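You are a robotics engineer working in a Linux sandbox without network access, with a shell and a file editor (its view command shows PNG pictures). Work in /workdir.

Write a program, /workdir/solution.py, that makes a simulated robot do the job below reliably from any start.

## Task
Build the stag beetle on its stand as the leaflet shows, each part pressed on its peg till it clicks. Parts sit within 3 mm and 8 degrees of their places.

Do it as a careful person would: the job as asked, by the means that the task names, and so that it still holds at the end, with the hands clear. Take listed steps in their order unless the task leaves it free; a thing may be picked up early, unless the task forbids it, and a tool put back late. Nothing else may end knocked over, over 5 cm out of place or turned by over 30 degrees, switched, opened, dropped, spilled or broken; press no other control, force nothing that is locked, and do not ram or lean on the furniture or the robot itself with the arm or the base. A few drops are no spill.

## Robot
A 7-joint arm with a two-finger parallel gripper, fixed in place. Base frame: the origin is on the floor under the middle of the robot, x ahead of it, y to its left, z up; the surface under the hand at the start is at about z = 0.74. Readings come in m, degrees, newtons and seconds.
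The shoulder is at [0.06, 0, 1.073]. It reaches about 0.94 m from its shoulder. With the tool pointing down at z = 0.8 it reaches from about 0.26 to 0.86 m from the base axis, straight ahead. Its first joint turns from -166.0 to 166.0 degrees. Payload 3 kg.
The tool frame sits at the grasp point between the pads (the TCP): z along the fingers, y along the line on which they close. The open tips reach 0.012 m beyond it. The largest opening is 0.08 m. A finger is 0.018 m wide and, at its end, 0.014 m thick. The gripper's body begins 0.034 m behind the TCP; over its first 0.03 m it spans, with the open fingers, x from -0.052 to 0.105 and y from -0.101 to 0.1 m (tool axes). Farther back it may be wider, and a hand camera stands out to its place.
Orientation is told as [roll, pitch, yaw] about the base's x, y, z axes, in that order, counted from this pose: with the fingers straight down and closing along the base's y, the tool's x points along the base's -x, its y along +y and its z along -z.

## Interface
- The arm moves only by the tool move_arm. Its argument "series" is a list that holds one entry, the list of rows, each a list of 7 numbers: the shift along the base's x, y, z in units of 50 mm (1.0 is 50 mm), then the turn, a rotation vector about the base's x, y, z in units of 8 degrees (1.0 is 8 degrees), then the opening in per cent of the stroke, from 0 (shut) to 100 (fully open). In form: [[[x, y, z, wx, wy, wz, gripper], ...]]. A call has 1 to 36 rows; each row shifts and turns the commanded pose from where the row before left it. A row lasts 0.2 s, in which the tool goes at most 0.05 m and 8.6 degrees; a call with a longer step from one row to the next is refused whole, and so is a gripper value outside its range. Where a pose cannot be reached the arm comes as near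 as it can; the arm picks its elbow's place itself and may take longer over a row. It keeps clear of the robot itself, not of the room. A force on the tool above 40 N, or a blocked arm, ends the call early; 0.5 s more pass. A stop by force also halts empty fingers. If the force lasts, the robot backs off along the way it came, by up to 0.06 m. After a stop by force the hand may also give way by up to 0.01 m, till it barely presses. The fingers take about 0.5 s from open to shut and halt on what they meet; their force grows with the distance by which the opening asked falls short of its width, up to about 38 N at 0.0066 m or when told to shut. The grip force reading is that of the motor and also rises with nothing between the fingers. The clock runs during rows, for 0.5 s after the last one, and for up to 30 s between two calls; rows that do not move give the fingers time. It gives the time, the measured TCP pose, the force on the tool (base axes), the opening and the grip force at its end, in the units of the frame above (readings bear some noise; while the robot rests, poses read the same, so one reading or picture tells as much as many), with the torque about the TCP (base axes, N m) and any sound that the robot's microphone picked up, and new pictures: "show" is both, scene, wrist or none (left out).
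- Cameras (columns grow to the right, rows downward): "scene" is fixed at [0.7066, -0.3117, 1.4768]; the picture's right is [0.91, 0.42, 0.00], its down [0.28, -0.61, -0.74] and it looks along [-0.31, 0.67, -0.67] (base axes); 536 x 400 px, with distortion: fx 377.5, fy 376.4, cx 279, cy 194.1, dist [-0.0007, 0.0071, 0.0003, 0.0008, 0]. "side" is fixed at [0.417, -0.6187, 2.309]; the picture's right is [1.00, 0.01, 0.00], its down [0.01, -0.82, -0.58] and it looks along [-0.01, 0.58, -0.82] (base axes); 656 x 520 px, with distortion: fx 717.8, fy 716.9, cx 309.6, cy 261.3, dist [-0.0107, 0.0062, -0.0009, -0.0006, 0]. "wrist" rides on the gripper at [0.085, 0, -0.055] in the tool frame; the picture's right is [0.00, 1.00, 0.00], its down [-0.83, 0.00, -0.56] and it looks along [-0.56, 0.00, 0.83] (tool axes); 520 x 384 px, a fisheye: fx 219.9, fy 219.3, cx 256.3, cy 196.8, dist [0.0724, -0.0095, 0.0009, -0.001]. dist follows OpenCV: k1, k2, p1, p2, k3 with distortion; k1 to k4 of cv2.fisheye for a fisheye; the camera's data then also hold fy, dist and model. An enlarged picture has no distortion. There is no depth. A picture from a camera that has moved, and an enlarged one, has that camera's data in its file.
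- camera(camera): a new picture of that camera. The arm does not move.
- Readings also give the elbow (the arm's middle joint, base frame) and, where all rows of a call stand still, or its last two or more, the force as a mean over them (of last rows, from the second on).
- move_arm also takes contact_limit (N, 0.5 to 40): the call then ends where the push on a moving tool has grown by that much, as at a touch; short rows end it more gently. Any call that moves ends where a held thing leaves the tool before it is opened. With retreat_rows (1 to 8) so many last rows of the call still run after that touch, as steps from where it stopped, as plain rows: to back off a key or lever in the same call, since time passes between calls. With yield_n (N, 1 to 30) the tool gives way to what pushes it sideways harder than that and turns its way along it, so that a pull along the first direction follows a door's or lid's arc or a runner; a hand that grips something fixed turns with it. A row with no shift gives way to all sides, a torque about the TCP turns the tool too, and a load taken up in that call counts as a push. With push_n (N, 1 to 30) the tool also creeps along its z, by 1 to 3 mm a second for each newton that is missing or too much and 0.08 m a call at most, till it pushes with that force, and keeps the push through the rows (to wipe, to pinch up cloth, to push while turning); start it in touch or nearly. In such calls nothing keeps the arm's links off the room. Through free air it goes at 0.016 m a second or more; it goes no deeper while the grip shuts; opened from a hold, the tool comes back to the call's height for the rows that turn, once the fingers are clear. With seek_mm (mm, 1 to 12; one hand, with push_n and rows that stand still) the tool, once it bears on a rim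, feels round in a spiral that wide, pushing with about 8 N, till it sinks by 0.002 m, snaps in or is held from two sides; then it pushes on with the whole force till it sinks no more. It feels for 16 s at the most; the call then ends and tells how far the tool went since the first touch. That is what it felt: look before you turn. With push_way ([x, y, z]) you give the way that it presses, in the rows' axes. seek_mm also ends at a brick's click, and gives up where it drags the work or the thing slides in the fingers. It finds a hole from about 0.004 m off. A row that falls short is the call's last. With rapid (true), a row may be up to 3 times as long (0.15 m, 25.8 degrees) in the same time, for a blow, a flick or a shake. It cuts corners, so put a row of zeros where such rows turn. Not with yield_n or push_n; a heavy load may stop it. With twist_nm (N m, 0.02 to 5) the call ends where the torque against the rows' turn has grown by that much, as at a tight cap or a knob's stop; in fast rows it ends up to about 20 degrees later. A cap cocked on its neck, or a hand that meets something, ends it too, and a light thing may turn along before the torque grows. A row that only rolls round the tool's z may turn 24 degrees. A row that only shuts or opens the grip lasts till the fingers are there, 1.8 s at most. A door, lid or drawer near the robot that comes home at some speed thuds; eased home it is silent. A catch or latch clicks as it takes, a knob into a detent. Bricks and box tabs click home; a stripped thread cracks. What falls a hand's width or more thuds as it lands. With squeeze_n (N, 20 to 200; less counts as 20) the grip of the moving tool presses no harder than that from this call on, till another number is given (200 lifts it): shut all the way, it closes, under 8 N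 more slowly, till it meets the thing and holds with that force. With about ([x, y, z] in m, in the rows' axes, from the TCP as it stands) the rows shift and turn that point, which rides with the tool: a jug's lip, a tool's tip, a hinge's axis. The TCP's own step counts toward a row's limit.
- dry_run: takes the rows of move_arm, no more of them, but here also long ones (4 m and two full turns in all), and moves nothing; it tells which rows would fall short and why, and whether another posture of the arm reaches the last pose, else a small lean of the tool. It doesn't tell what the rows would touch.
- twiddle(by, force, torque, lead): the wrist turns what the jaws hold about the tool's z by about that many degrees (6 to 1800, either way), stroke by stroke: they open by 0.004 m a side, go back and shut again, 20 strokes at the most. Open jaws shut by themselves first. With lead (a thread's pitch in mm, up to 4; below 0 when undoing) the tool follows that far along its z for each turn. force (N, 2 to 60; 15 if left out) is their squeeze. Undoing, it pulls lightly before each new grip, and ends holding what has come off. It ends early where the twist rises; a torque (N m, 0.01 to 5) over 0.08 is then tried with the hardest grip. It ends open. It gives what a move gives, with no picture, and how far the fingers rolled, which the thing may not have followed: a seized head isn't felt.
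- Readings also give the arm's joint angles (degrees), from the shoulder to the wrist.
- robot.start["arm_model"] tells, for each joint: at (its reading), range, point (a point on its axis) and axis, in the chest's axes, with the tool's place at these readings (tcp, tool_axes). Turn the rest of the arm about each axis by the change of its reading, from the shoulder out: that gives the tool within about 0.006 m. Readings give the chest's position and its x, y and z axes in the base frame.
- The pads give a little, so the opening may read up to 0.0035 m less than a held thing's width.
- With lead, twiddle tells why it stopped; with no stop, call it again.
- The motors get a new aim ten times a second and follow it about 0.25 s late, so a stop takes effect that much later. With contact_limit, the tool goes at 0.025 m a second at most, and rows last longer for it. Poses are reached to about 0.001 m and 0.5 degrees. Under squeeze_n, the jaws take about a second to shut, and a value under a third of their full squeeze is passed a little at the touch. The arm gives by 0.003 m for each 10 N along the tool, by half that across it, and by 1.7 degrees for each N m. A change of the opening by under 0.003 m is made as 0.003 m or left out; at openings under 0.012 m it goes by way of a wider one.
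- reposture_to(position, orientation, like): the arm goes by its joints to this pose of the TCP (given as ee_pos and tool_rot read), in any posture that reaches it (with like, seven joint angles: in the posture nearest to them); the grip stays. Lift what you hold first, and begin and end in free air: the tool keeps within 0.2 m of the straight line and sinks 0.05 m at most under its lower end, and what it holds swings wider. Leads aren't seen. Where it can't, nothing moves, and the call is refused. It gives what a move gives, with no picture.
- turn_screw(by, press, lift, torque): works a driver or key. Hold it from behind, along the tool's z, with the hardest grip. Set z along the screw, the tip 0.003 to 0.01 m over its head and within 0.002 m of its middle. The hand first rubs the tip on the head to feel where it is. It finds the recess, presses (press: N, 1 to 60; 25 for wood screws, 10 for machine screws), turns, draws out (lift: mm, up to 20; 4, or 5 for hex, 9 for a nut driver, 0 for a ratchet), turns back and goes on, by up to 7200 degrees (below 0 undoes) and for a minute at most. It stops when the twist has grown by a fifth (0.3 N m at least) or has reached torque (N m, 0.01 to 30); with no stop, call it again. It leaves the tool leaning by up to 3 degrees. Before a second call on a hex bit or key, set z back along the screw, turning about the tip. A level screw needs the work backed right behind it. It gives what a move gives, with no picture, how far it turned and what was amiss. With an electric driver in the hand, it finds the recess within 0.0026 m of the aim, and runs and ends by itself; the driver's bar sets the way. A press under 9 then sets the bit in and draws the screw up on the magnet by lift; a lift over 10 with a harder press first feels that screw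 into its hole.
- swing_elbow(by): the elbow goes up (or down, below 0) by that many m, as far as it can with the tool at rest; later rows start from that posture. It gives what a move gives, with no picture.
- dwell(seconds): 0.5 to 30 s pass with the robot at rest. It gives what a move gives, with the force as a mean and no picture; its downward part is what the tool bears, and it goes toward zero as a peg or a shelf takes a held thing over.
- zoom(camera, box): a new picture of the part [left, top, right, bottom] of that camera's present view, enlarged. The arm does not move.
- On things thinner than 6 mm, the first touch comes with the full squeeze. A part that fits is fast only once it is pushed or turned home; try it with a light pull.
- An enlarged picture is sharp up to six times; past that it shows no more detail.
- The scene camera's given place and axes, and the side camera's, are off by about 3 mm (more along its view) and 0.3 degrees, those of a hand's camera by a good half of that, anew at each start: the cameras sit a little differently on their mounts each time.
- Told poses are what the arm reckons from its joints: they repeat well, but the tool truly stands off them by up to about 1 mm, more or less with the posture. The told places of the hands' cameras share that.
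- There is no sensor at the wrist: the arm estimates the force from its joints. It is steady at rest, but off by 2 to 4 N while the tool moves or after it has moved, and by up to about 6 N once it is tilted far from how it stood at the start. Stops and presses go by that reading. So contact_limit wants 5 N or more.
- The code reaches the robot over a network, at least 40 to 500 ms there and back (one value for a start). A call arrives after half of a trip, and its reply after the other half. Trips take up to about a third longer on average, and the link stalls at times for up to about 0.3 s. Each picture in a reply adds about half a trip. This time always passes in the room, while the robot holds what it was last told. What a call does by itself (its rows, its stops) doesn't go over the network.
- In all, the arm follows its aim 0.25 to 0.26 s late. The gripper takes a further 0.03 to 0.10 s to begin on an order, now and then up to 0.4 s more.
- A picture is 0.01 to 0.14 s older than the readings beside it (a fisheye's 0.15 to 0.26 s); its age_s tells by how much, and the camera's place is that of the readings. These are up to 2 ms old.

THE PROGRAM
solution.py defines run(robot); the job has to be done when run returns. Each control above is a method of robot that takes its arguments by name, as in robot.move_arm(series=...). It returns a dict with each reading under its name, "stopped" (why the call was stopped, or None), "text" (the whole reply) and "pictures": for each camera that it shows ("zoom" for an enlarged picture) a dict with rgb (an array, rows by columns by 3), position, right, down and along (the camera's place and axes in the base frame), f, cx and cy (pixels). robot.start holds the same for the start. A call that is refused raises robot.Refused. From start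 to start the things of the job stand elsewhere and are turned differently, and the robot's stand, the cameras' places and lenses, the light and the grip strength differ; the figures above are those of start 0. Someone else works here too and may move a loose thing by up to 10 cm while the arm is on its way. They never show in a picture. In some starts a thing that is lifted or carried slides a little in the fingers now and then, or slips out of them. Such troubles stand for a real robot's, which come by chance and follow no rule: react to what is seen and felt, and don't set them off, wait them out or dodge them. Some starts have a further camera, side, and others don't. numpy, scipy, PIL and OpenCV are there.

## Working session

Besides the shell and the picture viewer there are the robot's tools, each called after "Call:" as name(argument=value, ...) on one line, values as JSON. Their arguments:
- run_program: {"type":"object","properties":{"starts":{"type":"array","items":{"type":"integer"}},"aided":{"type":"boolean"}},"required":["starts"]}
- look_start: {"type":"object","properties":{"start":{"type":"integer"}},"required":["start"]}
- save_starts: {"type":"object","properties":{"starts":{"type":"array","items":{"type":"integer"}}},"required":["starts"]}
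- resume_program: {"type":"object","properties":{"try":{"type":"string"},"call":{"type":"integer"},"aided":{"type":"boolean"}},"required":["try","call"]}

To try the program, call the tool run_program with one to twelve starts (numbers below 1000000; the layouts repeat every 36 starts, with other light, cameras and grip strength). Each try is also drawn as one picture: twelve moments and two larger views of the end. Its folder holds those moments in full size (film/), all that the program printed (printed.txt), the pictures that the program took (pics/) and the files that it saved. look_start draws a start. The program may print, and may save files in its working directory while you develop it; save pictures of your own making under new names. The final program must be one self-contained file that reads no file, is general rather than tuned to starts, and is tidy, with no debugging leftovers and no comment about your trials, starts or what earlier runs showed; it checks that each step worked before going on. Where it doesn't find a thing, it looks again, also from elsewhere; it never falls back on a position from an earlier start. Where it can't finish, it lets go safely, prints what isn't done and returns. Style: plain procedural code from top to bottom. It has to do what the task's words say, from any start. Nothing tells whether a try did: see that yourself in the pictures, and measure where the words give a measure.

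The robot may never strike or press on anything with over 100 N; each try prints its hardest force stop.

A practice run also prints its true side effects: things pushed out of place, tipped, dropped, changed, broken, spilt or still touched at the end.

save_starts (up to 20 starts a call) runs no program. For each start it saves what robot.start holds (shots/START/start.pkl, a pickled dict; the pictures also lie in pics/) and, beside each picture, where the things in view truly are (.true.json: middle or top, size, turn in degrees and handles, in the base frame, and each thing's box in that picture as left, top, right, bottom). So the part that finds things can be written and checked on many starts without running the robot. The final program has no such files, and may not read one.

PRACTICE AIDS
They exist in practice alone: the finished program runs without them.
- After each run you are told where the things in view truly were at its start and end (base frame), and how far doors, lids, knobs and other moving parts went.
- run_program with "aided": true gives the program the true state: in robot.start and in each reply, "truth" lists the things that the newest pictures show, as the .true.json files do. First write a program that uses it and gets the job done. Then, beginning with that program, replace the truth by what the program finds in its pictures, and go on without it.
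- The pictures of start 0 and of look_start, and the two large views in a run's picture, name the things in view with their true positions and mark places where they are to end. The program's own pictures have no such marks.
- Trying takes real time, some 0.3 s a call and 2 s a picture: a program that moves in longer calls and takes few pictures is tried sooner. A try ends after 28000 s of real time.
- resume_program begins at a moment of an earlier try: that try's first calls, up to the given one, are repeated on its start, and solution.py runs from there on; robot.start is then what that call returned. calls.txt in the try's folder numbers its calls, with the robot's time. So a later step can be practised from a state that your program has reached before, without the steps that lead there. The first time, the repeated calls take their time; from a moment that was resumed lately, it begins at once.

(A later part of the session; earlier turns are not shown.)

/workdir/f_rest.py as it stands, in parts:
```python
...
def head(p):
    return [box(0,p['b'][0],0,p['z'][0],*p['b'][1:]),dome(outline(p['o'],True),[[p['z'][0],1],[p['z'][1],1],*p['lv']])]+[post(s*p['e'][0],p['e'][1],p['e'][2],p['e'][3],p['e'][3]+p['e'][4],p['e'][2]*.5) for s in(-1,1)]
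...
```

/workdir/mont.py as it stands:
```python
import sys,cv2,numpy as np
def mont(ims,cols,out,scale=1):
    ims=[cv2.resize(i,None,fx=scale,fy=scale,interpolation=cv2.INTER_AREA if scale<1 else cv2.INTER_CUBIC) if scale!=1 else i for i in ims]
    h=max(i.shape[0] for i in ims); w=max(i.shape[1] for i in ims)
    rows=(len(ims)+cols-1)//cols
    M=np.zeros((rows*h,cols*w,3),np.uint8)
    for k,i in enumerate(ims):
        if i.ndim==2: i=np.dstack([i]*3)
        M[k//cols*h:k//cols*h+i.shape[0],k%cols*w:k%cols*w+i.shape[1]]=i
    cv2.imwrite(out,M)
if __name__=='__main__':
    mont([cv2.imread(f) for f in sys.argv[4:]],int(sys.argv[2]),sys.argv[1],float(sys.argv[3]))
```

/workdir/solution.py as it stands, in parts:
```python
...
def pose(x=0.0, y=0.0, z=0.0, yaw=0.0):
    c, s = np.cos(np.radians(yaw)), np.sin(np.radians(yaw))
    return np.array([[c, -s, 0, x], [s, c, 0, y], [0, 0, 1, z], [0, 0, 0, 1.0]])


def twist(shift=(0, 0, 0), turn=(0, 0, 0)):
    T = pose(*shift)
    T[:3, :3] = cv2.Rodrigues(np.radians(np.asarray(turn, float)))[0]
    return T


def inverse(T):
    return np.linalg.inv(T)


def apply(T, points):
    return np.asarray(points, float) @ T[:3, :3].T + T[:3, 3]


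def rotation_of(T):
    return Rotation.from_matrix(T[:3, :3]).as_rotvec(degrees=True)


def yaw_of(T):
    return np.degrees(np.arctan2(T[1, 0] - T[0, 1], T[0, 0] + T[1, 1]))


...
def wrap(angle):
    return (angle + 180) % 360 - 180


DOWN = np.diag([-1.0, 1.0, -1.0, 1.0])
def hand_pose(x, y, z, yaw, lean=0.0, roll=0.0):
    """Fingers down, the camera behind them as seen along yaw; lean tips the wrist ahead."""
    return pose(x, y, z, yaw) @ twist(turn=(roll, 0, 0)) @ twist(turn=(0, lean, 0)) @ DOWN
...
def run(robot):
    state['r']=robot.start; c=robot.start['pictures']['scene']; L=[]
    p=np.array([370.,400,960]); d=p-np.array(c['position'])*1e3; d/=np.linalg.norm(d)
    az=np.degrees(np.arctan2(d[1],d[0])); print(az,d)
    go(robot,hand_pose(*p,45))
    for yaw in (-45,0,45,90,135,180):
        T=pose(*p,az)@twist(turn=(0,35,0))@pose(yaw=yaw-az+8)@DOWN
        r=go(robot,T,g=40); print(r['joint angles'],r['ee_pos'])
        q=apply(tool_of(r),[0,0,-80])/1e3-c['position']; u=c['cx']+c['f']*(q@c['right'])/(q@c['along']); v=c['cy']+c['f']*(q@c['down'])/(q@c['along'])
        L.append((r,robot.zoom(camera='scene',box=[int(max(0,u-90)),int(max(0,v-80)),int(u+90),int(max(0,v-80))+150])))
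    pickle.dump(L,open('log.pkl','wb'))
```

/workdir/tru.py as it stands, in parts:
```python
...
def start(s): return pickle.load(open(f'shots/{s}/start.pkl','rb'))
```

View /workdir/v/a.png

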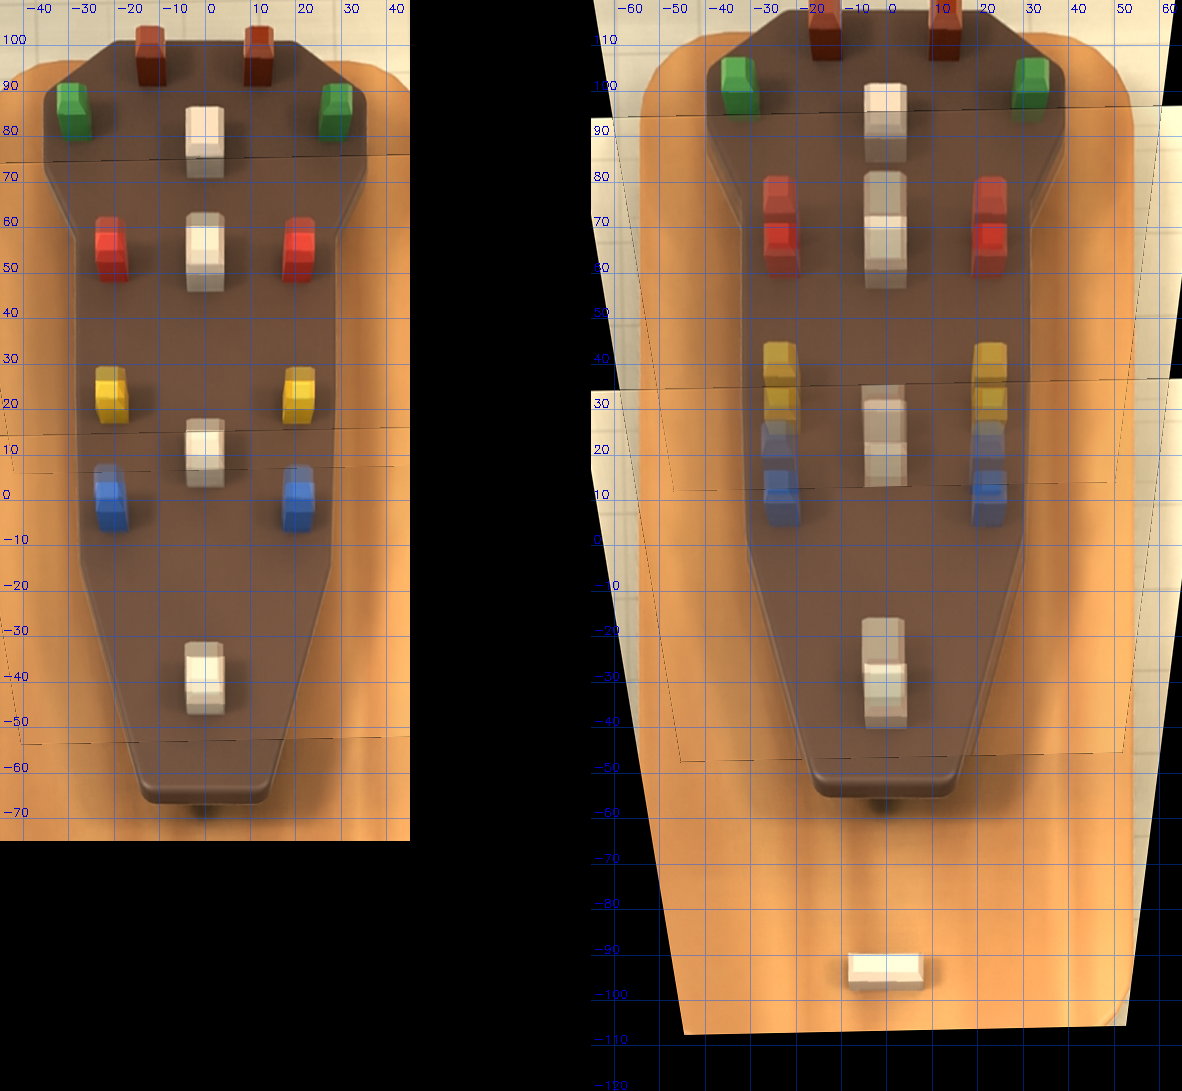

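View /workdir/v/b.png

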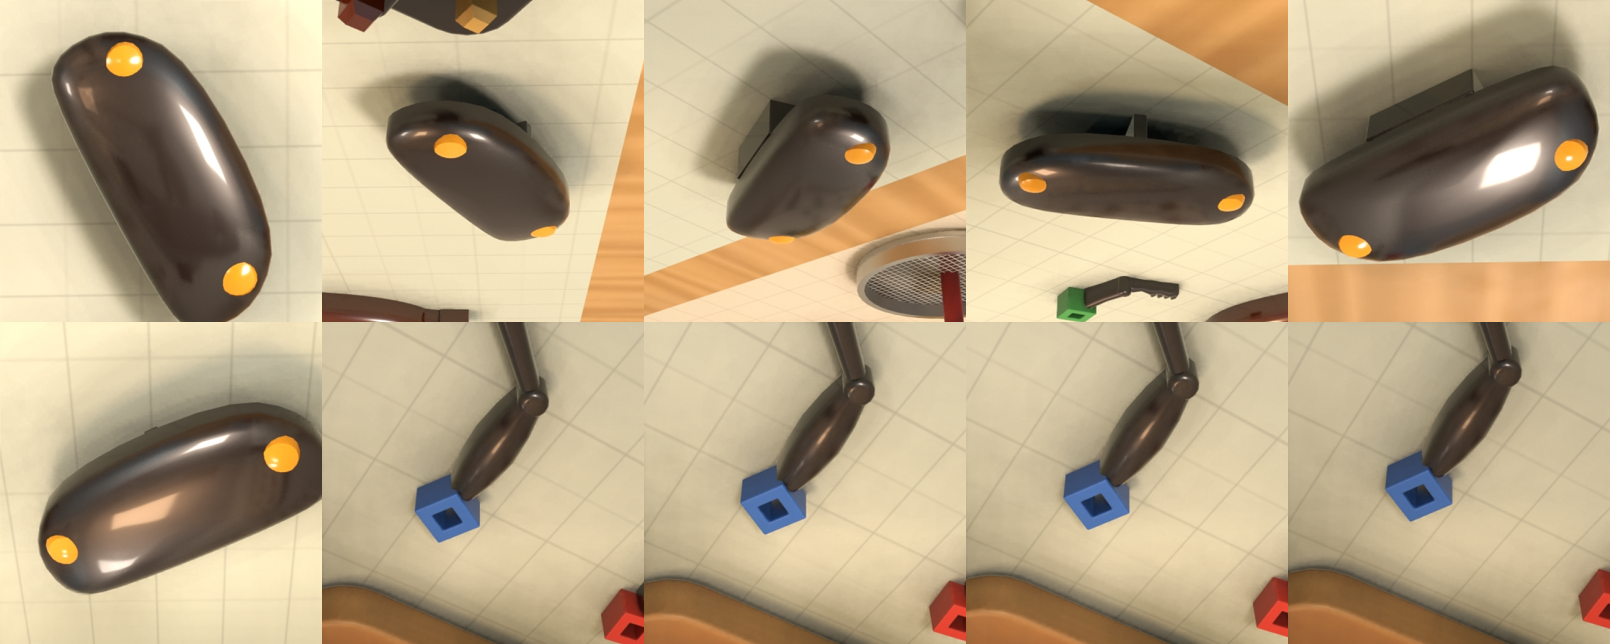

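```bash
cd /workdir; cat > src/b_shapes.py <<'E'


# ---------------------------------------------------------------- shapes
# A shape is a list of coloured convex solids. A part's origin is the mouth of its socket, and
# its axes are the stand's when it sits in its place: x to the right, y towards the head.

def prism(outline, levels):
    """Stacks copies of an outline at the (height, scale) levels."""
    outline = np.asarray(outline, float)
    middle = (outline.max(0) + outline.min(0)) / 2
    return np.vstack([np.c_[middle + (outline - middle) * k, np.full(len(outline), z)] for z, k in levels])


def block(x, y, sx, sy, z0, z1):
    return prism([(x + a * sx / 2, y + b * sy / 2) for a in (-1, 1) for b in (-1, 1)], [(z0, 1), (z1, 1)])


def peg(x, y, sx, sy, z0, z1):
    return np.vstack([block(x, y, sx, sy, z0, z1 - 2), block(x, y, sx - 2.4, sy - 2.4, z0, z1)])


def rounded(x, y, sx, sy, r):
    a = np.radians(np.arange(0, 91, 22.5))
    corner = np.c_[sx / 2 - r + r * np.cos(a), sy / 2 - r + r * np.sin(a)]
    return np.vstack([corner, corner[::-1] * (-1, 1), -corner, corner[::-1] * (1, -1)]) + (x, y)


def knob(x, y, r, z0, z1):
    return prism(rounded(x, y, 2 * r, 2 * r, r), [(z0, 1), (z1 - 1, 1), (z1, 0.6)])


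def both_sides(half):
    return half + [(-x, y) for x, y in half[::-1] if x]


def smooth(outline):
    n = len(outline)
    return CubicSpline(np.arange(n + 1), outline + outline[:1], bc_type="periodic")(np.arange(3 * n) / 3)


def limb(colour, stations):
    """Upright sides and a round back, through the (x, y, half width, height) stations."""
    stations = np.array(stations, float)
    way = np.gradient(stations[:, :2], axis=0)
    way /= np.linalg.norm(way, axis=1, keepdims=True)
    a = np.radians(np.arange(0, 181, 30))
    across, up = np.r_[1, np.cos(a), -1], np.r_[0, 0.55 + 0.45 * np.sin(a), 0]
    rings = [np.c_[x - dy * w * across, y + dx * w * across, h * up] for (x, y, w, h), (dx, dy) in zip(stations, way)]
    return [(colour, np.vstack(pair)) for pair in zip(rings, rings[1:])]


def hub(colour):
    return [(colour, block(0, 0, 14, 14, 0, 11)), ("hole", block(0, 0, 6.6, 6.6, 10.9, 11.05))]


def leg(colour, thigh, knee, shin, foot):
    return hub(colour) + limb("black", thigh) + [("black", knob(*knee))] + limb("black", shin) + limb("black", foot)


LIMB_PEGS = {"hind leg": ("blue", 20, -4), "middle leg": ("yellow", 20, 20), "front leg": ("red", 20, 51),
             "jaw": ("rust", 11.5, 94), "feeler": ("green", 28, 82)}
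BODY_PEGS = {"abdomen": -42, "thorax": 8, "neck shield": 51, "head": 76}
DECK = 36

RIGHT_PARTS = {
    "hind leg": leg("blue",
                    [(6.8, -4, 4.3, 10), (13.7, -7.7, 6, 11), (21.6, -12.4, 6.3, 12), (29.3, -17, 5.8, 11),
                     (36.2, -21, 3.3, 9)], (38.6, -22.1, 3.4, 0, 9),
                    [(39.1, -26.6, 2.6, 7), (47.6, -70.8, 4, 6)], [(47.6, -70.8, 1.9, 4), (67.5, -101, 1.9, 3)]),
    "middle leg": leg("yellow",
                      [(7.2, -0.5, 3.3, 10.4), (15.2, -0.8, 5.5, 11), (23.9, -1.3, 6.1, 12), (32.6, -1.8, 5.4, 11),
                       (40.3, -2.2, 4, 8.5)], (42.5, -1.8, 3.6, 0, 9),
                      [(44.7, -5.3, 2.3, 7), (68, -36.8, 3.8, 7)], [(68, -36.8, 1.9, 4), (96, -52.9, 1.9, 3)]),
    "front leg": leg("red",
                     [(6.3, 1.7, 3.6, 9.8), (12.7, 3.3, 5.1, 11.8), (20.3, 5.4, 6, 12.4), (27.4, 7.3, 5.4, 12),
                      (33.9, 9.3, 4.3, 9.5)], (35.8, 9.7, 4, 0, 9),
                     [(37.7, 13.2, 2.7, 8), (54.3, 47.9, 4.2, 7.2)], [(54.3, 47.9, 2, 4), (71.8, 70.1, 2.1, 4)]),
    "jaw": hub("rust")
    + limb("rust", [(1.8, 7.1, 4.9, 11.1), (8.4, 17.4, 5.9, 12.5), (15.7, 29, 5.5, 11.3), (18.5, 42, 4.4, 10),
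                    (16, 54, 4.4, 8.2), (9, 65, 3.6, 7.2), (-2.1, 72.3, 0.5, 5.2)])
    + limb("rust", [(15, 40, 4, 7), (0.5, 41, 0.4, 5)]) + limb("rust", [(12, 56, 3, 6), (0.5, 57, 0.4, 4)]),
    "feeler": leg("green", [(7, 2.6, 2.9, 8.4), (25.9, 10.3, 2.4, 7.3)], (27.4, 10.9, 2.8, 0, 7),
                  [(27.7, 13.7, 2, 5.7), (29, 25.9, 1.9, 5.5)], [(25.7, 25.8, 5, 5.9), (27.3, 36.8, 5.2, 5)]),
    "wing": hub("amber")
    + limb("rust", [(6.8, 1.2, 3.4, 10), (45.9, 4.1, 2.9, 8.7), (75, 0.9, 2.1, 5.6), (96.9, -4, 1.1, 3.1)])
    + [("amber", prism(smooth([(7.9, -4.1), (29.9, 0.4), (59.9, 2.1), (90.6, 0), (109, -7.6), (117.7, -20.5),
                               (105.2, -34.3), (75.7, -41.2), (46.6, -36.8), (22.6, -21.1)]), [(0, 1), (1.6, 1)]))],
    "wing case": hub("rust") + limb("rust", [(7, 0.2, 4.9, 10.5), (16, 1.7, 5.9, 10.5)])
    + [("rust", prism(smooth([(12, 0.8), (22.1, 14.6), (44.9, 25), (72.2, 28.4), (94.4, 21.5), (105.2, 10.6),
                              (95.1, -0.6), (72.4, -9.5), (44.2, -12.2), (20.5, -9.1)]),
                      [(0, 1), (7.7, 1), (10.7, 0.87), (14, 0.57), (16, 0.2)]))],
}

MIDDLE_PARTS = {
    "thorax": [("black", block(0, 0, 21.5, 39.4, 0, 12.6)),
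               ("black", prism(rounded(0, 0, 55.4, 47.4, 11.3), [(12.6, 1), (18.2, 1), (19.4, 0.96)])),
               ("black", block(0, 13, 39.8, 16.2, 19.4, 29.5))]
    + [("amber", peg(x, -12, 6, 6, 19.4, 28.4)) for x in (-12, 12)]
    + [("rust", peg(x, 13.3, 6, 6, 29.5, 38.5)) for x in (-12, 12)],
    "abdomen": [("brown", block(0, 0, 29.4, 33.3, 0, 8.8)),
                ("brown", prism(smooth(both_sides([(0, 25.1), (16.8, 22.3), (23.1, 13.5), (23.9, -1.7), (20.1, -18.1),
                                                   (11, -30.2), (0, -34.8)])),
                                [(8.8, 1), (15.3, 1), (18.2, 0.9), (20.5, 0.6), (22, 0.2)]))],
    "head": [("black", block(0, 0, 25, 16.3, 0, 11.5)), ("black", block(0, 16, 3, 17, 0, 11.5)),
             ("black", prism(smooth(both_sides([(0, 25.9), (21, 24), (33.1, 17.4), (38.5, 6.7), (35.5, -4.9),
                                                (21.2, -7.1), (0, -8.6)])),
                             [(11.5, 1), (18, 1), (20, 0.92), (23, 0.7), (24, 0.3)]))]
    + [("amber", knob(x, 11.6, 4.3, 21, 24)) for x in (-29.3, 29.3)],
    "neck shield": [("black", block(0, 0, 23.7, 20.7, 0, 11.2)),
                    ("black", prism(smooth(both_sides([(0, 14.5), (17.6, 11.6), (27.4, 8.3), (30.4, -2.5),
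                                                       (27.9, -12.7), (19.7, -15.1), (0, -15.7)])),
                                    [(11.2, 1), (18.7, 1), (23, 0.9), (26, 0.65), (27, 0.3)])),
                    ("yellow", block(0, -15.4, 50, 2.4, 16, 20))],
    "name plate": [("black", block(0, 0, 64, 18, 0, 15)), ("yellow", block(0, 0, 60, 14.2, 14.9, 15.05))],
}

STAND = ([("wood", prism(rounded(0, 0, 110, 225, 20), [(0, 1), (18, 1)])),
          ("brown", prism(both_sides([(14, -64), (27.5, -13), (28.5, 57), (28.5, 72)]), [(31, 1), (DECK, 1)])),
          ("brown", prism(both_sides([(28.5, 57), (35, 72), (35, 89), (19, 101)]), [(31, 1), (DECK, 1)])),
          ("white", peg(0, -95, 16, 6, 18, 24.5))]
         + [(colour, peg(s * x, y, 6, 6, DECK, DECK + 9)) for colour, x, y in LIMB_PEGS.values() for s in (-1, 1)]
         + [("white", peg(0, y, 8, 10, DECK, DECK + 8)) for y in BODY_PEGS.values()])

FINGER = [("black", block(0, 5, 18.6, 10, -8.5, 12.2)), ("grey", block(0, 12, 18.6, 4.6, -8.5, 12.2)),
          ("grey", np.vstack([block(0, 11, 19, 8, -8, -6), block(0, 14, 22, 26, -40, -24)]))]


def solid(colour, corners):
    hull = ConvexHull(corners)
    corners = corners[hull.vertices]
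    middle = (corners.max(0) + corners.min(0)) / 2
    return {"colour": colour, "corners": corners, "planes": np.unique(hull.equations.round(5), axis=0),
            "faces": hull.points[hull.simplices], "middle": middle,
            "radius": np.linalg.norm(corners - middle, axis=1).max()}


def surface_points(shape, spacing):
    """The corners and points strewn over the faces, about a spacing apart."""
    faces = np.vstack([s["faces"] for s in shape])
    area = np.linalg.norm(np.cross(faces[:, 1] - faces[:, 0], faces[:, 2] - faces[:, 0]), axis=1) / 2
    chance = np.random.default_rng(0)
    faces = faces[chance.choice(len(faces), int(area.sum() / spacing ** 2), p=area / area.sum())]
    strewn = np.einsum("ij,ijk->ik", chance.dirichlet((1, 1, 1), len(faces)), faces)
    return np.vstack([strewn] + [s["corners"] for s in shape])


SHAPES = {name: [solid(*s) for s in solids]
          for name, solids in {**MIDDLE_PARTS, "stand": STAND, "finger": FINGER}.items()}
SEATS = {"name plate": pose(0, -95, 18), **{name: pose(0, y, DECK) for name, y in BODY_PEGS.items()}}
RIGHT_SEATS = {"wing": (12, -4, 55.4), "wing case": (12, 21.3, 65.5),
               **{kind: (x, y, DECK) for kind, (_, x, y) in LIMB_PEGS.items()}}
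for kind, solids in RIGHT_PARTS.items():
    for side, sign in (("left", -1), ("right", 1)):
        SHAPES[f"{side} {kind}"] = [solid(colour, corners * (sign, 1, 1)) for colour, corners in solids]
        SEATS[f"{side} {kind}"] = pose(*np.multiply(RIGHT_SEATS[kind], (sign, 1, 1)))
SURFACES = {name: surface_points(shape, 1.6) for name, shape in SHAPES.items()}

ORDER = ["left hind leg", "right hind leg", "left middle leg", "right middle leg", "left front leg",
         "right front leg", "left jaw", "right jaw", "left feeler", "right feeler", "thorax", "abdomen", "head",
         "neck shield", "name plate", "left wing", "right wing", "left wing case", "right wing case"]
E
cat > src/c_see.py <<'E'


# ---------------------------------------------------------------- cameras

def view_of(picture):
    """A picture with its camera's told pose, and a softened copy in which edges are sought."""
    view = dict(picture)
    u, _, v = np.linalg.svd(np.array([picture["right"], picture["down"], picture["along"]]).T)
    view["pose"] = pose(*np.array(picture["position"]) * 1000)
    view["pose"][:3, :3] = u @ v
    view["soft"] = np.sqrt(cv2.GaussianBlur(picture["rgb"].astype(np.float32), (0, 0), 0.8) + 25)
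    return view


def project(view, points):
    q = apply(inverse(view["pose"]), points)
    if view.get("model") == "fisheye":
        r = np.hypot(q[..., 0], q[..., 1]) + 1e-9
        a = np.arctan2(r, q[..., 2])
        scale = a * np.polyval(list(view["dist"])[3::-1] + [1], a * a) / r
    else:
        scale = 1 / np.maximum(q[..., 2], 1)
    return q[..., :2] * (scale * view["f"])[..., None] + (view["cx"], view["cy"])


def rays(view, pixels):
    way = np.c_[(pixels - (view["cx"], view["cy"])) / view["f"], np.ones(len(pixels))]
    return way / np.linalg.norm(way, axis=1, keepdims=True) @ view["pose"][:3, :3].T


def in_picture(view, pixels, border=0):
    return ((pixels >= border) & (pixels < np.array(view["rgb"].shape[1::-1]) - 1 - border)).all(-1)


def sample(image, pixels):
    pixels = pixels.astype(np.float32)
    return cv2.remap(image, pixels[..., 0], pixels[..., 1], cv2.INTER_LINEAR, borderMode=cv2.BORDER_REPLICATE)


def plane_grid(xs, ys, z=0.0):
    x, y = np.meshgrid(xs, ys)
    return np.stack([x, y, np.full(x.shape, z)], -1)


def top_view(view, points):
    """The picture's colours at a grid of points, and where the picture covers them."""
    pixels = project(view, points)
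    return sample(view["rgb"], pixels).astype(np.float32), in_picture(view, pixels)


def find_mat(pictures):
    """The pose of the pale mat with wood around it: x along the table, y towards the wall."""
    x, y = np.meshgrid(np.arange(-480, 481, 6), np.arange(-186, 241, 6))
    inner = (abs(x) < 420) & (abs(y) < 150)
    rim = inner & ((abs(x) > 390) | (abs(y) > 120))
    strips = ((abs(x) > 436) & (abs(x) < 452) & (abs(y) < 160)) | ((y < -164) & (y > -178))
    back = (y > 166) & ((abs(x) > 240) | (y < 178))
    pattern = (strips / strips.sum() + back / back.sum() - rim / rim.sum() - inner / inner.sum()).astype(np.float32)
    views = [view_of(pictures[name]) for name in ("scene", "wrist")]
    grid = plane_grid(np.arange(-1000, 1000, 6), np.arange(100, 1050, 6))
    best = (-np.inf, None)
    for yaw in range(-200, 21, 2):
        frame = pose(0, 0, TABLE, yaw)
        points, total = apply(frame, grid), 0
        for view in views:
            rgb, seen = top_view(view, points)
            way = points - view["pose"][:3, 3]
            seen &= way @ view["pose"][:3, 2] > 0.35 * np.linalg.norm(way, axis=-1)
            if seen.any():
                warm = np.log((rgb[..., 0] + 10) / (rgb[..., 2] + 10))
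                wood = np.clip((warm - np.percentile(warm[seen], 25)) / 0.5, 0, 1)
                total = total + cv2.matchTemplate(np.where(seen, wood - 0.3, 0).astype(np.float32), pattern,
                                                  cv2.TM_CCORR)
        if np.ndim(total):
            _, score, _, (u, v) = cv2.minMaxLoc(total)
            if score > best[0]:
                best = (score, frame @ pose(*grid[v, u] + (480, 186, 0)))
    return best[1]


# ---------------------------------------------------------------- fitting shapes to pictures
# A scene is a list of (shape name, pose).

def first_hit(view, pixels, scene):
    """The distance to the nearest solid behind each pixel, and that solid's colour."""
    depth, colours = np.full(len(pixels), np.inf), np.full(len(pixels), "", "U6")
    ways = rays(view, pixels)
    for name, T in scene:
        eye, way = apply(inverse(T), view["pose"][:3, 3]), ways @ T[:3, :3]
        for s in SHAPES[name]:
            off = s["middle"] - eye
            near = np.flatnonzero(off @ off - (way @ off) ** 2 < s["radius"] ** 2)
            if len(near):
                slope = way[near] @ s["planes"][:, :3].T + 1e-12
                reach = -(s["planes"][:, :3] @ eye + s["planes"][:, 3]) / slope
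                enter = np.where(slope < 0, reach, 0).max(1)
                hit = (enter < np.where(slope > 0, reach, np.inf).min(1)) & (enter < depth[near])
                depth[near[hit]], colours[near[hit]] = enter[hit], s["colour"]
    return depth, colours


def outline(view, name, T, others=(), step=3.0):
    """Points of the shape where the picture should show an edge, with the edge's outward normals."""
    points, normals, colours = [], [], []
    for s in SHAPES[name]:
        pixels = project(view, apply(T, s["corners"]))
        a = cv2.convexHull(pixels.astype(np.float32), returnPoints=False)[:, 0]
        b = np.roll(a, -1)
        side = pixels[b] - pixels[a]
        length = np.linalg.norm(side, axis=1) + 1e-9
        ends = np.cumsum(length)
        along = np.arange(step / 2, min(ends[-1], 6000), step)
        k = np.searchsorted(ends, along)
        share = (1 - (ends[k] - along) / length[k])[:, None]
        points.append(s["corners"][a[k]] * (1 - share) + s["corners"][b[k]] * share)
        normals.append(side[k, ::-1] * (1, -1) / length[k, None])
        colours += [s["colour"]] * len(k)
    points, normals, colours = np.vstack(points), np.vstack(normals), np.array(colours)
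    placed = apply(T, points)
    pixels, distance = project(view, placed), np.linalg.norm(placed - view["pose"][:3, 3], axis=1)
    depth, beyond = first_hit(view, pixels + normals * (0.4 * view["f"] / distance)[:, None], [(name, T), *others])
    keep = (depth > distance - 1.5) & (beyond != colours) & (colours != "wood") & in_picture(view, pixels, 4)
    return points[keep], normals[keep]


def edge_strength(view, pixels, normals, offsets):
    """The colour step across each outline point's normal, at offsets half a pixel apart."""
    if not len(pixels):
        return np.zeros((0, len(offsets)))
    offsets = np.r_[offsets[0] - 0.5, offsets, offsets[-1] + 0.5]
    line = pixels[:, None] + normals[:, None] * offsets[None, :, None]
    aside = (normals[:, ::-1] * (1.5, -1.5))[:, None]
    profile = (sample(view["soft"], line) + sample(view["soft"], line + aside) + sample(view["soft"], line - aside)) / 3
    return np.linalg.norm(profile[:, 2:] - profile[:, :-2], axis=2)


def nearest_edges(view, name, T, others, radius):
    """Outline points, their normals, the pixels of the edges near them, and whether there is one."""
    points, normals = outline(view, name, T, others)
    pixels = project(view, apply(T, points))
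    offsets = np.arange(-radius - 0.5, radius + 0.6, 0.5)
    strength = edge_strength(view, pixels, normals, offsets)
    k = np.clip((strength * np.exp(-0.8 * (offsets / radius) ** 2)).argmax(1), 1, len(offsets) - 2)
    rows = np.arange(len(k))
    for _ in range(2):
        k = np.clip(k + np.argmax([strength[rows, k + d] for d in (-1, 0, 1)], axis=0) - 1, 1, len(offsets) - 2)
    before, peak, after = (strength[rows, k + d] for d in (-1, 0, 1))
    offset = offsets[k] + 0.5 * np.clip(0.5 * (before - after) / np.minimum(before - 2 * peak + after, -1e-6), -1, 1)
    return points, normals, pixels + normals * offset[:, None], (peak >= np.maximum(before, after)) & (peak > 0.25)


def align(setup, spread, radii):
    """Finds the unknowns, each about its spread from zero, that put the outlines on the edges.

    setup(unknowns) gives a list of (view, shape name, pose, other things in the scene).
    """
    spread = np.asarray(spread, float)
    x = np.zeros(len(spread))
    for radius in radii:
        matches = [nearest_edges(*item, radius) for item in setup(x)]

        def misses(x):
            return np.concatenate([((project(view, apply(T, points)) - edges) * normals).sum(1)[ok]
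                                   for (view, _, T, _), (points, normals, edges, ok) in zip(setup(x), matches)])

        miss = misses(x)
        slopes = np.stack([(misses(x + d) - miss) / 1e-3 for d in 1e-3 * np.eye(len(x))], 1)
        step = np.zeros(len(x))
        for softness in (0.6, 0.4, 0.3, 0.3):
            weight = 1 / (1 + ((miss + slopes @ step) / (softness * radius)) ** 2) ** 2 / radius ** 2
            step = -np.linalg.solve(slopes.T @ (slopes * weight[:, None]) + np.diag(spread ** -2),
                                    slopes.T @ (weight * miss) + x / spread ** 2)
        x = x + step
    return x
E
cat > src/d_arm.py <<'E'


# ---------------------------------------------------------------- reach and room

TABLE = 740.0
SHOULDER = np.array([60.0, 0.0, 1073.0])
UPPER_ARM, FOREARM = 326.6, 392.8

# Boxes in the tool frame, as (x0, x1, y0, y1, z0, z1).
HAND = [(-19, 19, -101, 101, -70, -34), (-25, 25, -104, 104, -125, -70), (-33, 33, -90, 90, -145, -98),
        (-33, 33, -55, 55, -100, -70), (-52, -19, -17, 17, -80, -36), (72, 110, -14, 14, -85, -47),
        (25, 75, -6, 6, -100, -62), (-46, 46, -22, 22, -280, -100), (-22, 22, -46, 46, -280, -100),
        (-37, 37, -37, 37, -280, -100)]


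def posture(T):
    """The wrist's centre, its distance from the shoulder, and the last joint's angle, with the elbow up."""
    flange, down = apply(T, (0, 0, -207)), T[:3, 2]
    forearm = flange - SHOULDER
    for _ in range(3):
        out = forearm - (forearm @ down) * down
        out /= np.linalg.norm(out)
        wrist = flange - 88 * out
        span = np.linalg.norm(wrist - SHOULDER)
        line = (wrist - SHOULDER) / span
        up = np.array([0, 0, 1.0]) - line[2] * line
        bend = np.arccos(np.clip((FOREARM ** 2 + span ** 2 - UPPER_ARM ** 2) / (2 * FOREARM * span), -1, 1)) - 0.21
        forearm = np.cos(bend) * line - np.sin(bend) * up / np.linalg.norm(up)
    return wrist, span, wrap(np.degrees(np.arctan2(out @ T[:3, 1], -out @ T[:3, 0])) + 45) - 45


def reachable(T):
    _, span, last_joint = posture(T)
    return 250 < span < 706 and -198 < last_joint < 108


def box_gap(points, box):
    """The least distance of the points from a box; below zero where one is inside."""
    if not len(points):
        return np.inf
    low, high = np.array(box[0::2]), np.array(box[1::2])
    out = np.maximum(low - points, points - high)
    gap = out.max(1)
    close = gap < gap.min() * 1.5
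    return gap.min() if gap.min() <= 0 else np.linalg.norm(np.maximum(out[close], 0), axis=1).min()


def box_corners(boxes):
    return np.array([(x, y, z) for b in boxes for x in b[0:2] for y in b[2:4] for z in b[4:6]], float)


HAND_CORNERS = box_corners(HAND)


def finger_boxes(narrowest, widest):
    """The room that the fingers take between two openings."""
    a, b = narrowest / 2, widest / 2
    right = [(-9, 9, a, b + 14, -6, 12), (-10, 10, a, b + 20, -14, -6), (-11, 11, a, b + 26, -34, -14)]
    return right + [(x0, x1, -y1, -y0, z0, z1) for x0, x1, y0, y1, z0, z1 in right]


def things_as_points(job, without=()):
    return np.vstack([np.zeros((0, 3))] + [apply(T, SURFACES[name]) for name, T in job["poses"].items()
                                           if name not in without])


def hand_gap(job, T, points):
    """How far the hand and the wrist keep from the points, the room, the wall and the table."""
    mat, wrist = job["mat"], posture(T)[0]
    corners = apply(T, HAND_CORNERS)
    points = np.vstack([points[points[:, 2] > corners[:, 2].min() - 25], job["room"]])
    local = apply(inverse(T), points)
    local = local[(abs(local[:, :2]) < 150).all(1) & (local[:, 2] < 10) & (local[:, 2] > -320)]
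    return min(min(box_gap(local, box) for box in HAND),
               np.linalg.norm(job["room"] - wrist, axis=1).min() - 105,
               job["wall"] - apply(inverse(mat), corners)[:, 1].max(),
               job["wall"] - apply(inverse(mat), wrist)[1] - 105,
               corners[:, 2].min() - mat[2, 3] + 3)


def boxes_gap(job, T, boxes, points):
    """How far boxes in the tool frame keep from the points, the room and the wall."""
    corners = box_corners(boxes)
    points = np.vstack([points, job["room"]])
    points = points[(abs(points - T[:3, 3]) < np.linalg.norm(corners, axis=1).max() + 25).all(1)]
    local = apply(inverse(T), points)
    return min(min(box_gap(local, box) for box in boxes),
               job["wall"] - apply(inverse(job["mat"]) @ T, corners)[:, 1].max())


# ---------------------------------------------------------------- moving

def note(job, reply):
    T = pose(*np.array(reply["ee_pos"]) * 1000)
    T[:3, :3] = Rotation.from_euler("xyz", reply["tool_rot"], degrees=True).as_matrix()
    job["tool"], job["width"] = T @ DOWN, reply["grip_width"] * 1000
    job["force"] = np.array(reply.get("mean force", reply["wrist_force"]))


def between(A, B, step=40.0):
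    """Poses from A to B, turning the way that the last joint allows."""
    ends = []
    for T in (A, B):
        upright = T @ DOWN
        yaw = yaw_of(upright)
        turned = np.degrees(np.arctan2(T[1, 3], T[0, 3] - SHOULDER[0])) - posture(T)[2]
        ends.append(np.r_[T[:3, 3], turned + wrap(yaw - turned), rotation_of(upright @ pose(yaw=-yaw))])
    a, b = ends
    n = int(np.ceil(max(np.linalg.norm((b - a)[:3]) / step, np.linalg.norm((b - a)[3:]) / 7.5, 1)))
    return [twist(v[:3], v[4:]) @ pose(yaw=v[3]) @ DOWN for v in np.linspace(a, b, n + 1)[1:]]


def move(job, targets, opening=None, rest=0, step=40.0, **options):
    """Goes through the poses and rests some rows. Tells whether nothing stopped the arm."""
    if opening is not None:
        job["opening"] = float(np.clip(opening, 0, 80))
    path = [job["aim"]]
    for target in targets:
        path += between(path[-1], target, step)
    path += path[-1:] * rest
    rows = [[*map(float, (b - a)[:3, 3] / 50), *map(float, rotation_of(b @ inverse(a)) / 8), job["opening"] / 0.8]
            for a, b in zip(path, path[1:])]
    job["clicked"] = False
    for first in range(0, len(rows), 36):
        reply = job["robot"].move_arm(series=[rows[first:first + 36]], **options)
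        note(job, reply)
        job["clicked"] |= "snap" in str(reply.get("heard", ""))
        if reply["stopped"] or "out of reach" in reply["text"]:
            job["aim"] = job["tool"]
            return False
    job["aim"] = path[-1]
    return True


def travel(job, target, opening=None, rest=2):
    """Goes to a pose by the shortest of a few routes that keeps clear of everything."""
    points = things_as_points(job, [job["held"]])[::3]
    boxes = finger_boxes(0, max(job["width"], opening or 0))
    if job["held"]:
        load = apply(job["in hand"], SURFACES[job["held"]])
        boxes.append(np.c_[load.min(0), load.max(0)].ravel())

    def gap(T):
        return min(hand_gap(job, T, points), boxes_gap(job, T, boxes, points)) if posture(T)[1] < 712 else -1

    def inwards(T, height, inset):
        x, y, z = apply(inverse(job["mat"]), T[:3, 3])
        place = (np.clip(x, inset - 520, 520 - inset), min(y, 220 - inset), max(z, height))
        return pose(*apply(job["mat"], place) - T[:3, 3]) @ T

    needed = min(15, 0.8 * gap(job["aim"]), 0.8 * gap(target))
    best = (-np.inf, None)
    for height, inset in ((0, 0), (110, 0), (110, 130), (130, 220), (200, 130), (200, 260), (300, 260)):
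        route = [inwards(T, height, inset) for T in (job["aim"], target)] + [target] if height else [target]
        least = np.inf
        for T in [T for a, b in zip([job["aim"]] + route, route) for T in between(a, b, 25)]:
            least = min(least, gap(T))
            if least <= best[0]:
                break
        if least > best[0]:
            best = (least, route)
        if least >= needed:
            break
    return best[0] > min(2, needed) and move(job, best[1], opening, rest)


def wrist_view(job, T):
    return {**job["lens"], "pose": T @ job["mount"]}


def photograph(job, points):
    """An enlarged picture from the hand's camera of the part of its view that holds the points."""
    pixels = project(wrist_view(job, job["tool"]), points)
    size = np.array(job["lens"]["rgb"].shape[1::-1])
    middle, half = (pixels.max(0) + pixels.min(0)) / 2, np.clip(np.ptp(pixels, axis=0) / 2, 44, 160)
    middle = np.clip(middle, 44, size - 44)
    box = np.r_[np.maximum(middle - half, 0), np.minimum(middle + half, size)]
    view = view_of(job["robot"].zoom(camera="wrist", box=[int(v) for v in box])["pictures"]["zoom"])
    view["pose"] = view["pose"] @ job["correction"]
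    view["fingers"] = [("finger", job["tool"] @ pose(yaw=yaw) @ pose(y=job["width"] / 2)) for yaw in (0, 180)]
    return view


def look_at(job, point, radius, distance, yaw=None, slant=0.0):
    """Photographs a disc around a point from as near to straight above as there is room for."""
    mat = job["mat"]
    yaw = yaw_of(job["aim"] @ DOWN) if yaw is None else yaw
    inward = np.r_[SHOULDER[:2] - point[:2], 0]
    sides = [inward / np.linalg.norm(inward), -mat[:3, 1]]
    half_angle = np.degrees(np.arctan(radius / distance))
    choices = []
    for turn in range(-180, 180, 20):
        for lean in (-10, 0, 12, 25):
            T = hand_pose(0, 0, 0, yaw + turn, lean)
            eye = (T @ job["mount"])[:3, 3]
            for off in (0, 10, 20, 30, 40):
                for side in sides[:1 + (off > 0)]:
                    way = side * np.tan(np.radians(off)) + (0, 0, 1)
                    way = way - pose(yaw=yaw + turn)[:3, 0] * np.tan(np.radians(slant))
                    way /= np.linalg.norm(way)
                    x, y, z = -way @ (T @ job["mount"])[:3, :3]
                    if -42 + half_angle < np.degrees(np.arctan2(y, z)) < 13 - half_angle * 0.8 and abs(x) < 0.5:
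                        cost = off + 0.12 * abs(turn) + 0.1 * abs(lean) + 10 * np.hypot(x, y)
                        choices.append((cost, pose(*point + way * distance - eye) @ T))
    points = things_as_points(job, [job["held"]])[::3]
    tries = 0
    for _, T in sorted(choices, key=lambda c: c[0]):
        if (reachable(T) and hand_gap(job, T, points) > 20
                and boxes_gap(job, T, finger_boxes(0, 80), points) > 12):
            if travel(job, T):
                ring = np.radians(np.arange(0, 360, 30))
                return photograph(job, point + radius * np.c_[np.cos(ring), np.sin(ring), 0 * ring])
            tries += 1
            if tries == 4:
                break
    return None
E
cat > ex3.py <<'E'
import pickle
def run(robot):
    job={"robot":robot,"poses":{},"held":None,"correction":np.eye(4),"opening":80.,"wall":255.}
    note(job,robot.start); job["aim"]=job["tool"]
    job["lens"]=view_of(robot.start["pictures"]["wrist"]); job["mount"]=inverse(job["tool"])@job["lens"]["pose"]
    job["mat"]=mat=find_mat(robot.start["pictures"])
    g=plane_grid(np.arange(-800,801,15),np.arange(0,321,15)).reshape(-1,3)
    room=np.c_[g[:,0],165+g[:,1]*0.27,g[:,1]]
    g=plane_grid(np.r_[-700:-470:20,480:701:20],np.arange(-160,200,20),200).reshape(-1,3)
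    job["room"]=apply(mat,np.vstack([room,g]))
    L=[]; yaw=yaw_of(mat)+180
    sg=1 if apply(inverse(mat),job["tool"][:3,3])[0]<0 else -1
    for x in (-520,-400,-200,0,200,400,520):
        v=look_at(job,apply(mat,(sg*x,35,0)),235,420,yaw,0)
        print(x,None if v is None else apply(inverse(mat),v["pose"][:3,3]).round(),round(posture(job["tool"])[2]),round(posture(job["tool"])[1]),v and v["rgb"].shape)
        if v: v.pop("soft"); L.append(("survey",v))
    r=robot.dwell(seconds=.5); print(r['joint angles'])
    st=[t for t in robot.start["truth"] if t["name"]=="beetle stand"][0]; S=pose(st["centre"][0]*1e3,st["centre"][1]*1e3,740,st["yaw"])
    job["room"]=apply(mat,room)
    for dy,slant in ((90,0),(30,28),(150,28),(90,35)):
        v=look_at(job,apply(S,(0,30,36)),45 if slant>30 else 50,190,st["yaw"]+dy,slant)
        print(dy,None if v is None else apply(inverse(S),v["pose"][:3,3]).round(),round(posture(job["tool"])[2]))
        if v: v.pop("soft"); L.append(("stand",v))
    pickle.dump((mat,L),open("log.pkl","wb"))
E
cat src/[a-d]*.py ex3.py > solution.py; time python3 -c "
exec(open('solution.py').read())
print({k:len(v) for k,v in SURFACES.items()})
import pickle
for r,z in pickle.load(open('runs/012_start7/log.pkl','rb')):
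    j={}; note(j,r); print(posture(j['tool'])[1:],r['joint angles'][6])
for l in pickle.load(open('cal16.pkl','rb'))[0][::4]:
    j={}; note(j,l[2]); print(np.round(posture(j['tool'])[1:]),l[2]['joint angles'])
"
```

```text
{'thorax': 5142, 'abdomen': 3769, 'head': 3691, 'neck shield': 3132, 'name plate': 2551, 'stand': 34255, 'finger': 2525, 'left hind leg': 2195, 'right hind leg': 2195, 'left middle leg': 2081, 'right middle leg': 2081, 'left front leg': 2088, 'right front leg': 2088, 'left jaw': 2175, 'right jaw': 2175, 'left feeler': 1084, 'right feeler': 1084, 'left wing': 4325, 'right wing': 4325, 'left wing case': 3810, 'right wing case': 3810}
(np.float64(369.88636710615947), np.float64(58.495940903070334)) 35.5
(np.float64(369.99004778211923), np.float64(13.565202204976401)) -9.4
(np.float64(370.36027403337613), np.float64(-31.5625246064333)) -54.5
(np.float64(369.0862712072504), np.float64(-76.03870839096021)) -99.3
(np.float64(370.09341198267487), np.float64(-121.13474060164967)) -144.1
(np.float64(370.1287689471513), np.float64(-166.77426631928233)) -189.9
[493.  17.] [39.1, 21.4, 19.2, 120.5, -10.6, 39.7, 24.3]
[687.  14.] [42.9, 54.7, 18.2, 61.3, -6.7, 93.8, 17.7]
[319.  48.] [90.7, 16.2, -60.0, 154.7, 19.7, 1.2, 22.9]
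[246. -60.] [29.3, -2.4, -19.8, 161.1, 72.2, 10.5, -101.9]
[320.  32.] [22.7, 23.7, -2.5, 120.9, 164.4, -32.8, -138.8]
[ 180. -168.] [-159.6, 15.4, 157.4, 173.7, 141.6, 39.5, -209.0]
[288. -44.] [-15.5, -24.3, 106.6, 147.6, 161.0, 26.2, -166.7]
[374. -41.] [-42.7, -22.7, 141.0, 128.9, 157.7, 18.7, -173.8]
[ 267. -123.] [-41.3, 1.8, 135.5, 155.7, 163.6, 24.9, -199.8]
[ 340. -137.] [-31.9, -8.9, 129.8, 145.7, 80.6, 50.3, -163.6]
[ 374. -150.] [-27.8, -17.7, 128.9, 143.9, 163.4, 38.6, -161.5]
[289. -81.] [-14.8, -5.2, 132.0, 146.8, 122.6, 20.3, -155.1]
real	0m0.447s
user	0m0.472s
sys	0m0.092s
```

Call:
run_program(starts=[24,35], aided=true)

```text
start 24: the program ran to its end; ended at 36 s after 23 calls; force stops 0; side effects: none; picture: runs/013_start24/film.png
truly, at the start (base frame, m): beetle stand middle [0.469, 0.439, 0.762], turned -53.0 degrees; beetle abdomen middle [0.639, 0.104, 0.751], turned -30.0 degrees; beetle thorax middle [0.042, 0.654, 0.759], turned -103.0 degrees; neck shield middle [0.748, 0.152, 0.754], turned 105.0 degrees; beetle head middle [0.162, 0.628, 0.752], turned 128.0 degrees; name plate middle [0.664, 0.022, 0.747], turned 28.0 degrees; left front leg middle [0.352, 0.519, 0.746], turned -26.0 degrees; left middle leg middle [0.214, 0.525, 0.746], turned -46.0 degrees; left hind leg middle [0.296, 0.365, 0.746], turned -135.0 degrees; left jaw middle [0.164, 0.466, 0.746], turned 54.0 degrees; left feeler middle [0.332, 0.677, 0.746], turned -18.0 degrees; left wing middle [0.42, 0.606, 0.745], turned -50.0 degrees; left wing case middle [0.303, 0.834, 0.748], turned -19.0 degrees; right front leg middle [0.545, 0.32, 0.746], turned -47.0 degrees; right middle leg middle [0.568, 0.181, 0.746], turned -41.0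 degrees; right hind leg middle [0.375, 0.244, 0.746], turned -2.0 degrees
truly, at the end (base frame, m): beetle stand middle [0.469, 0.439, 0.762], turned -53.0 degrees; beetle abdomen middle [0.639, 0.104, 0.751], turned -30.0 degrees; beetle thorax middle [0.042, 0.654, 0.759], turned -103.0 degrees; neck shield middle [0.748, 0.152, 0.754], turned 105.0 degrees; beetle head middle [0.162, 0.628, 0.752], turned 128.0 degrees; name plate middle [0.664, 0.022, 0.747], turned 28.0 degrees; left front leg middle [0.352, 0.519, 0.746], turned -26.0 degrees; left middle leg middle [0.214, 0.525, 0.746], turned -46.0 degrees; left hind leg middle [0.296, 0.365, 0.746], turned -135.0 degrees; left jaw middle [0.164, 0.466, 0.746], turned 54.0 degrees; left feeler middle [0.332, 0.677, 0.746], turned -18.0 degrees; left wing middle [0.42, 0.606, 0.745], turned -50.0 degrees; left wing case middle [0.303, 0.834, 0.748], turned -19.0 degrees; right front leg middle [0.545, 0.32, 0.746], turned -47.0 degrees; right middle leg middle [0.568, 0.181, 0.746], turned -41.0 degrees; right hind leg middle [0.375, 0.244, 0.746], turned -2.0 degrees
-520 [518. -37. 414.] -144 534 (520, 520, 3)
-400 [359. -25. 414.] -88 556 (520, 520, 3)
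-200 [178. -33. 415.] -89 471 (520, 520, 3)
0 [  1. -36. 414.] -89 445 (520, 520, 3)
200 [-201.  -37.  414.] -73 538 (520, 520, 3)
400 [-402.  -36.  414.] -66 672 (520, 520, 3)
520 [-473.  -18.  414.] -97 638 (520, 520, 3)
[83.3, 30.0, 17.8, 80.3, -35.7, 72.2, -83.7]
90 [  3.  -2. 225.] 8
30 [-78. -15. 205.] 70
150 [ 75. -14. 206.] -51
90 [ -2. -78. 193.] 10

start 35: the program ran to its end; ended at 43 s after 23 calls; force stops 0; side effects: none; picture: runs/013_start35/film.png
truly, at the start (base frame, m): beetle stand middle [0.623, 0.108, 0.762], turned -89.0 degrees; beetle abdomen middle [0.619, -0.229, 0.751], turned -128.0 degrees; beetle thorax middle [0.613, 0.488, 0.759], turned -160.0 degrees; neck shield middle [0.84, -0.168, 0.754], turned -82.0 degrees; beetle head middle [0.547, 0.607, 0.752], turned -8.0 degrees; name plate middle [0.535, -0.287, 0.747], turned -52.0 degrees; left front leg middle [0.669, 0.275, 0.746], turned -88.0 degrees; left middle leg middle [0.545, 0.379, 0.746], turned -87.0 degrees; left hind leg middle [0.54, 0.275, 0.746], turned -120.0 degrees; left jaw middle [0.798, 0.427, 0.746], turned -61.0 degrees; left feeler middle [0.676, 0.379, 0.746], turned -98.0 degrees; left wing middle [0.763, 0.297, 0.745], turned -87.0 degrees; left wing case middle [0.738, 0.554, 0.748], turned 88.0 degrees; right front leg middle [0.677, -0.023, 0.746], turned -178.0 degrees; right middle leg middle [0.576, -0.11, 0.746], turned -81.0 degrees; right hind leg middle [0.542, -0.031, 0.746], turned -54.0 degrees
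truly, at the end (base frame, m): beetle stand middle [0.623, 0.108, 0.762], turned -89.0 degrees; beetle abdomen middle [0.619, -0.229, 0.751], turned -128.0 degrees; beetle thorax middle [0.613, 0.488, 0.759], turned -160.0 degrees; neck shield middle [0.84, -0.168, 0.754], turned -82.0 degrees; beetle head middle [0.547, 0.607, 0.752], turned -8.0 degrees; name plate middle [0.535, -0.287, 0.747], turned -52.0 degrees; left front leg middle [0.669, 0.275, 0.746], turned -88.0 degrees; left middle leg middle [0.545, 0.379, 0.746], turned -87.0 degrees; left hind leg middle [0.54, 0.275, 0.746], turned -120.0 degrees; left jaw middle [0.798, 0.427, 0.746], turned -61.0 degrees; left feeler middle [0.676, 0.379, 0.746], turned -98.0 degrees; left wing middle [0.763, 0.297, 0.745], turned -87.0 degrees; left wing case middle [0.738, 0.554, 0.748], turned 88.0 degrees; right front leg middle [0.677, -0.023, 0.746], turned -178.0 degrees; right middle leg middle [0.576, -0.11, 0.746], turned -81.0 degrees; right hind leg middle [0.542, -0.031, 0.746], turned -54.0 degrees
-520 [-368. -110.  364.] -39 690 (520, 520, 3)
-400 [-352.  -20.  413.] -100 647 (520, 520, 3)
-200 [-200.  -38.  413.] -70 626 (520, 520, 3)
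0 [ 15. -37. 414.] -82 507 (520, 520, 3)
200 [200. -38. 413.] -99 452 (520, 520, 3)
400 [400. -38. 414.] -120 463 (520, 520, 3)
520 [480. -26. 413.] -89 586 (520, 520, 3)
[-4.1, 18.7, -19.3, 97.5, -21.0, 65.1, -83.4]
90 [ -1.  31. 226.] 8
30 [-78. -14. 204.] 70
150 [ 76. -14. 204.] -51
90 [ -1. -78. 192.] 10
```

```bash
cd /workdir; python3 - <<'E'
import pickle,cv2,numpy as np
from mont import mont
ims=[]
for s in (24,35):
    mat,L=pickle.load(open(f'runs/013_start{s}/log.pkl','rb'))
    ims+=[v['rgb'][:,:,::-1] for t,v in L][:8]
mont(ims,4,'v/a.png',0.85)
E
```

```text
(no output)
```

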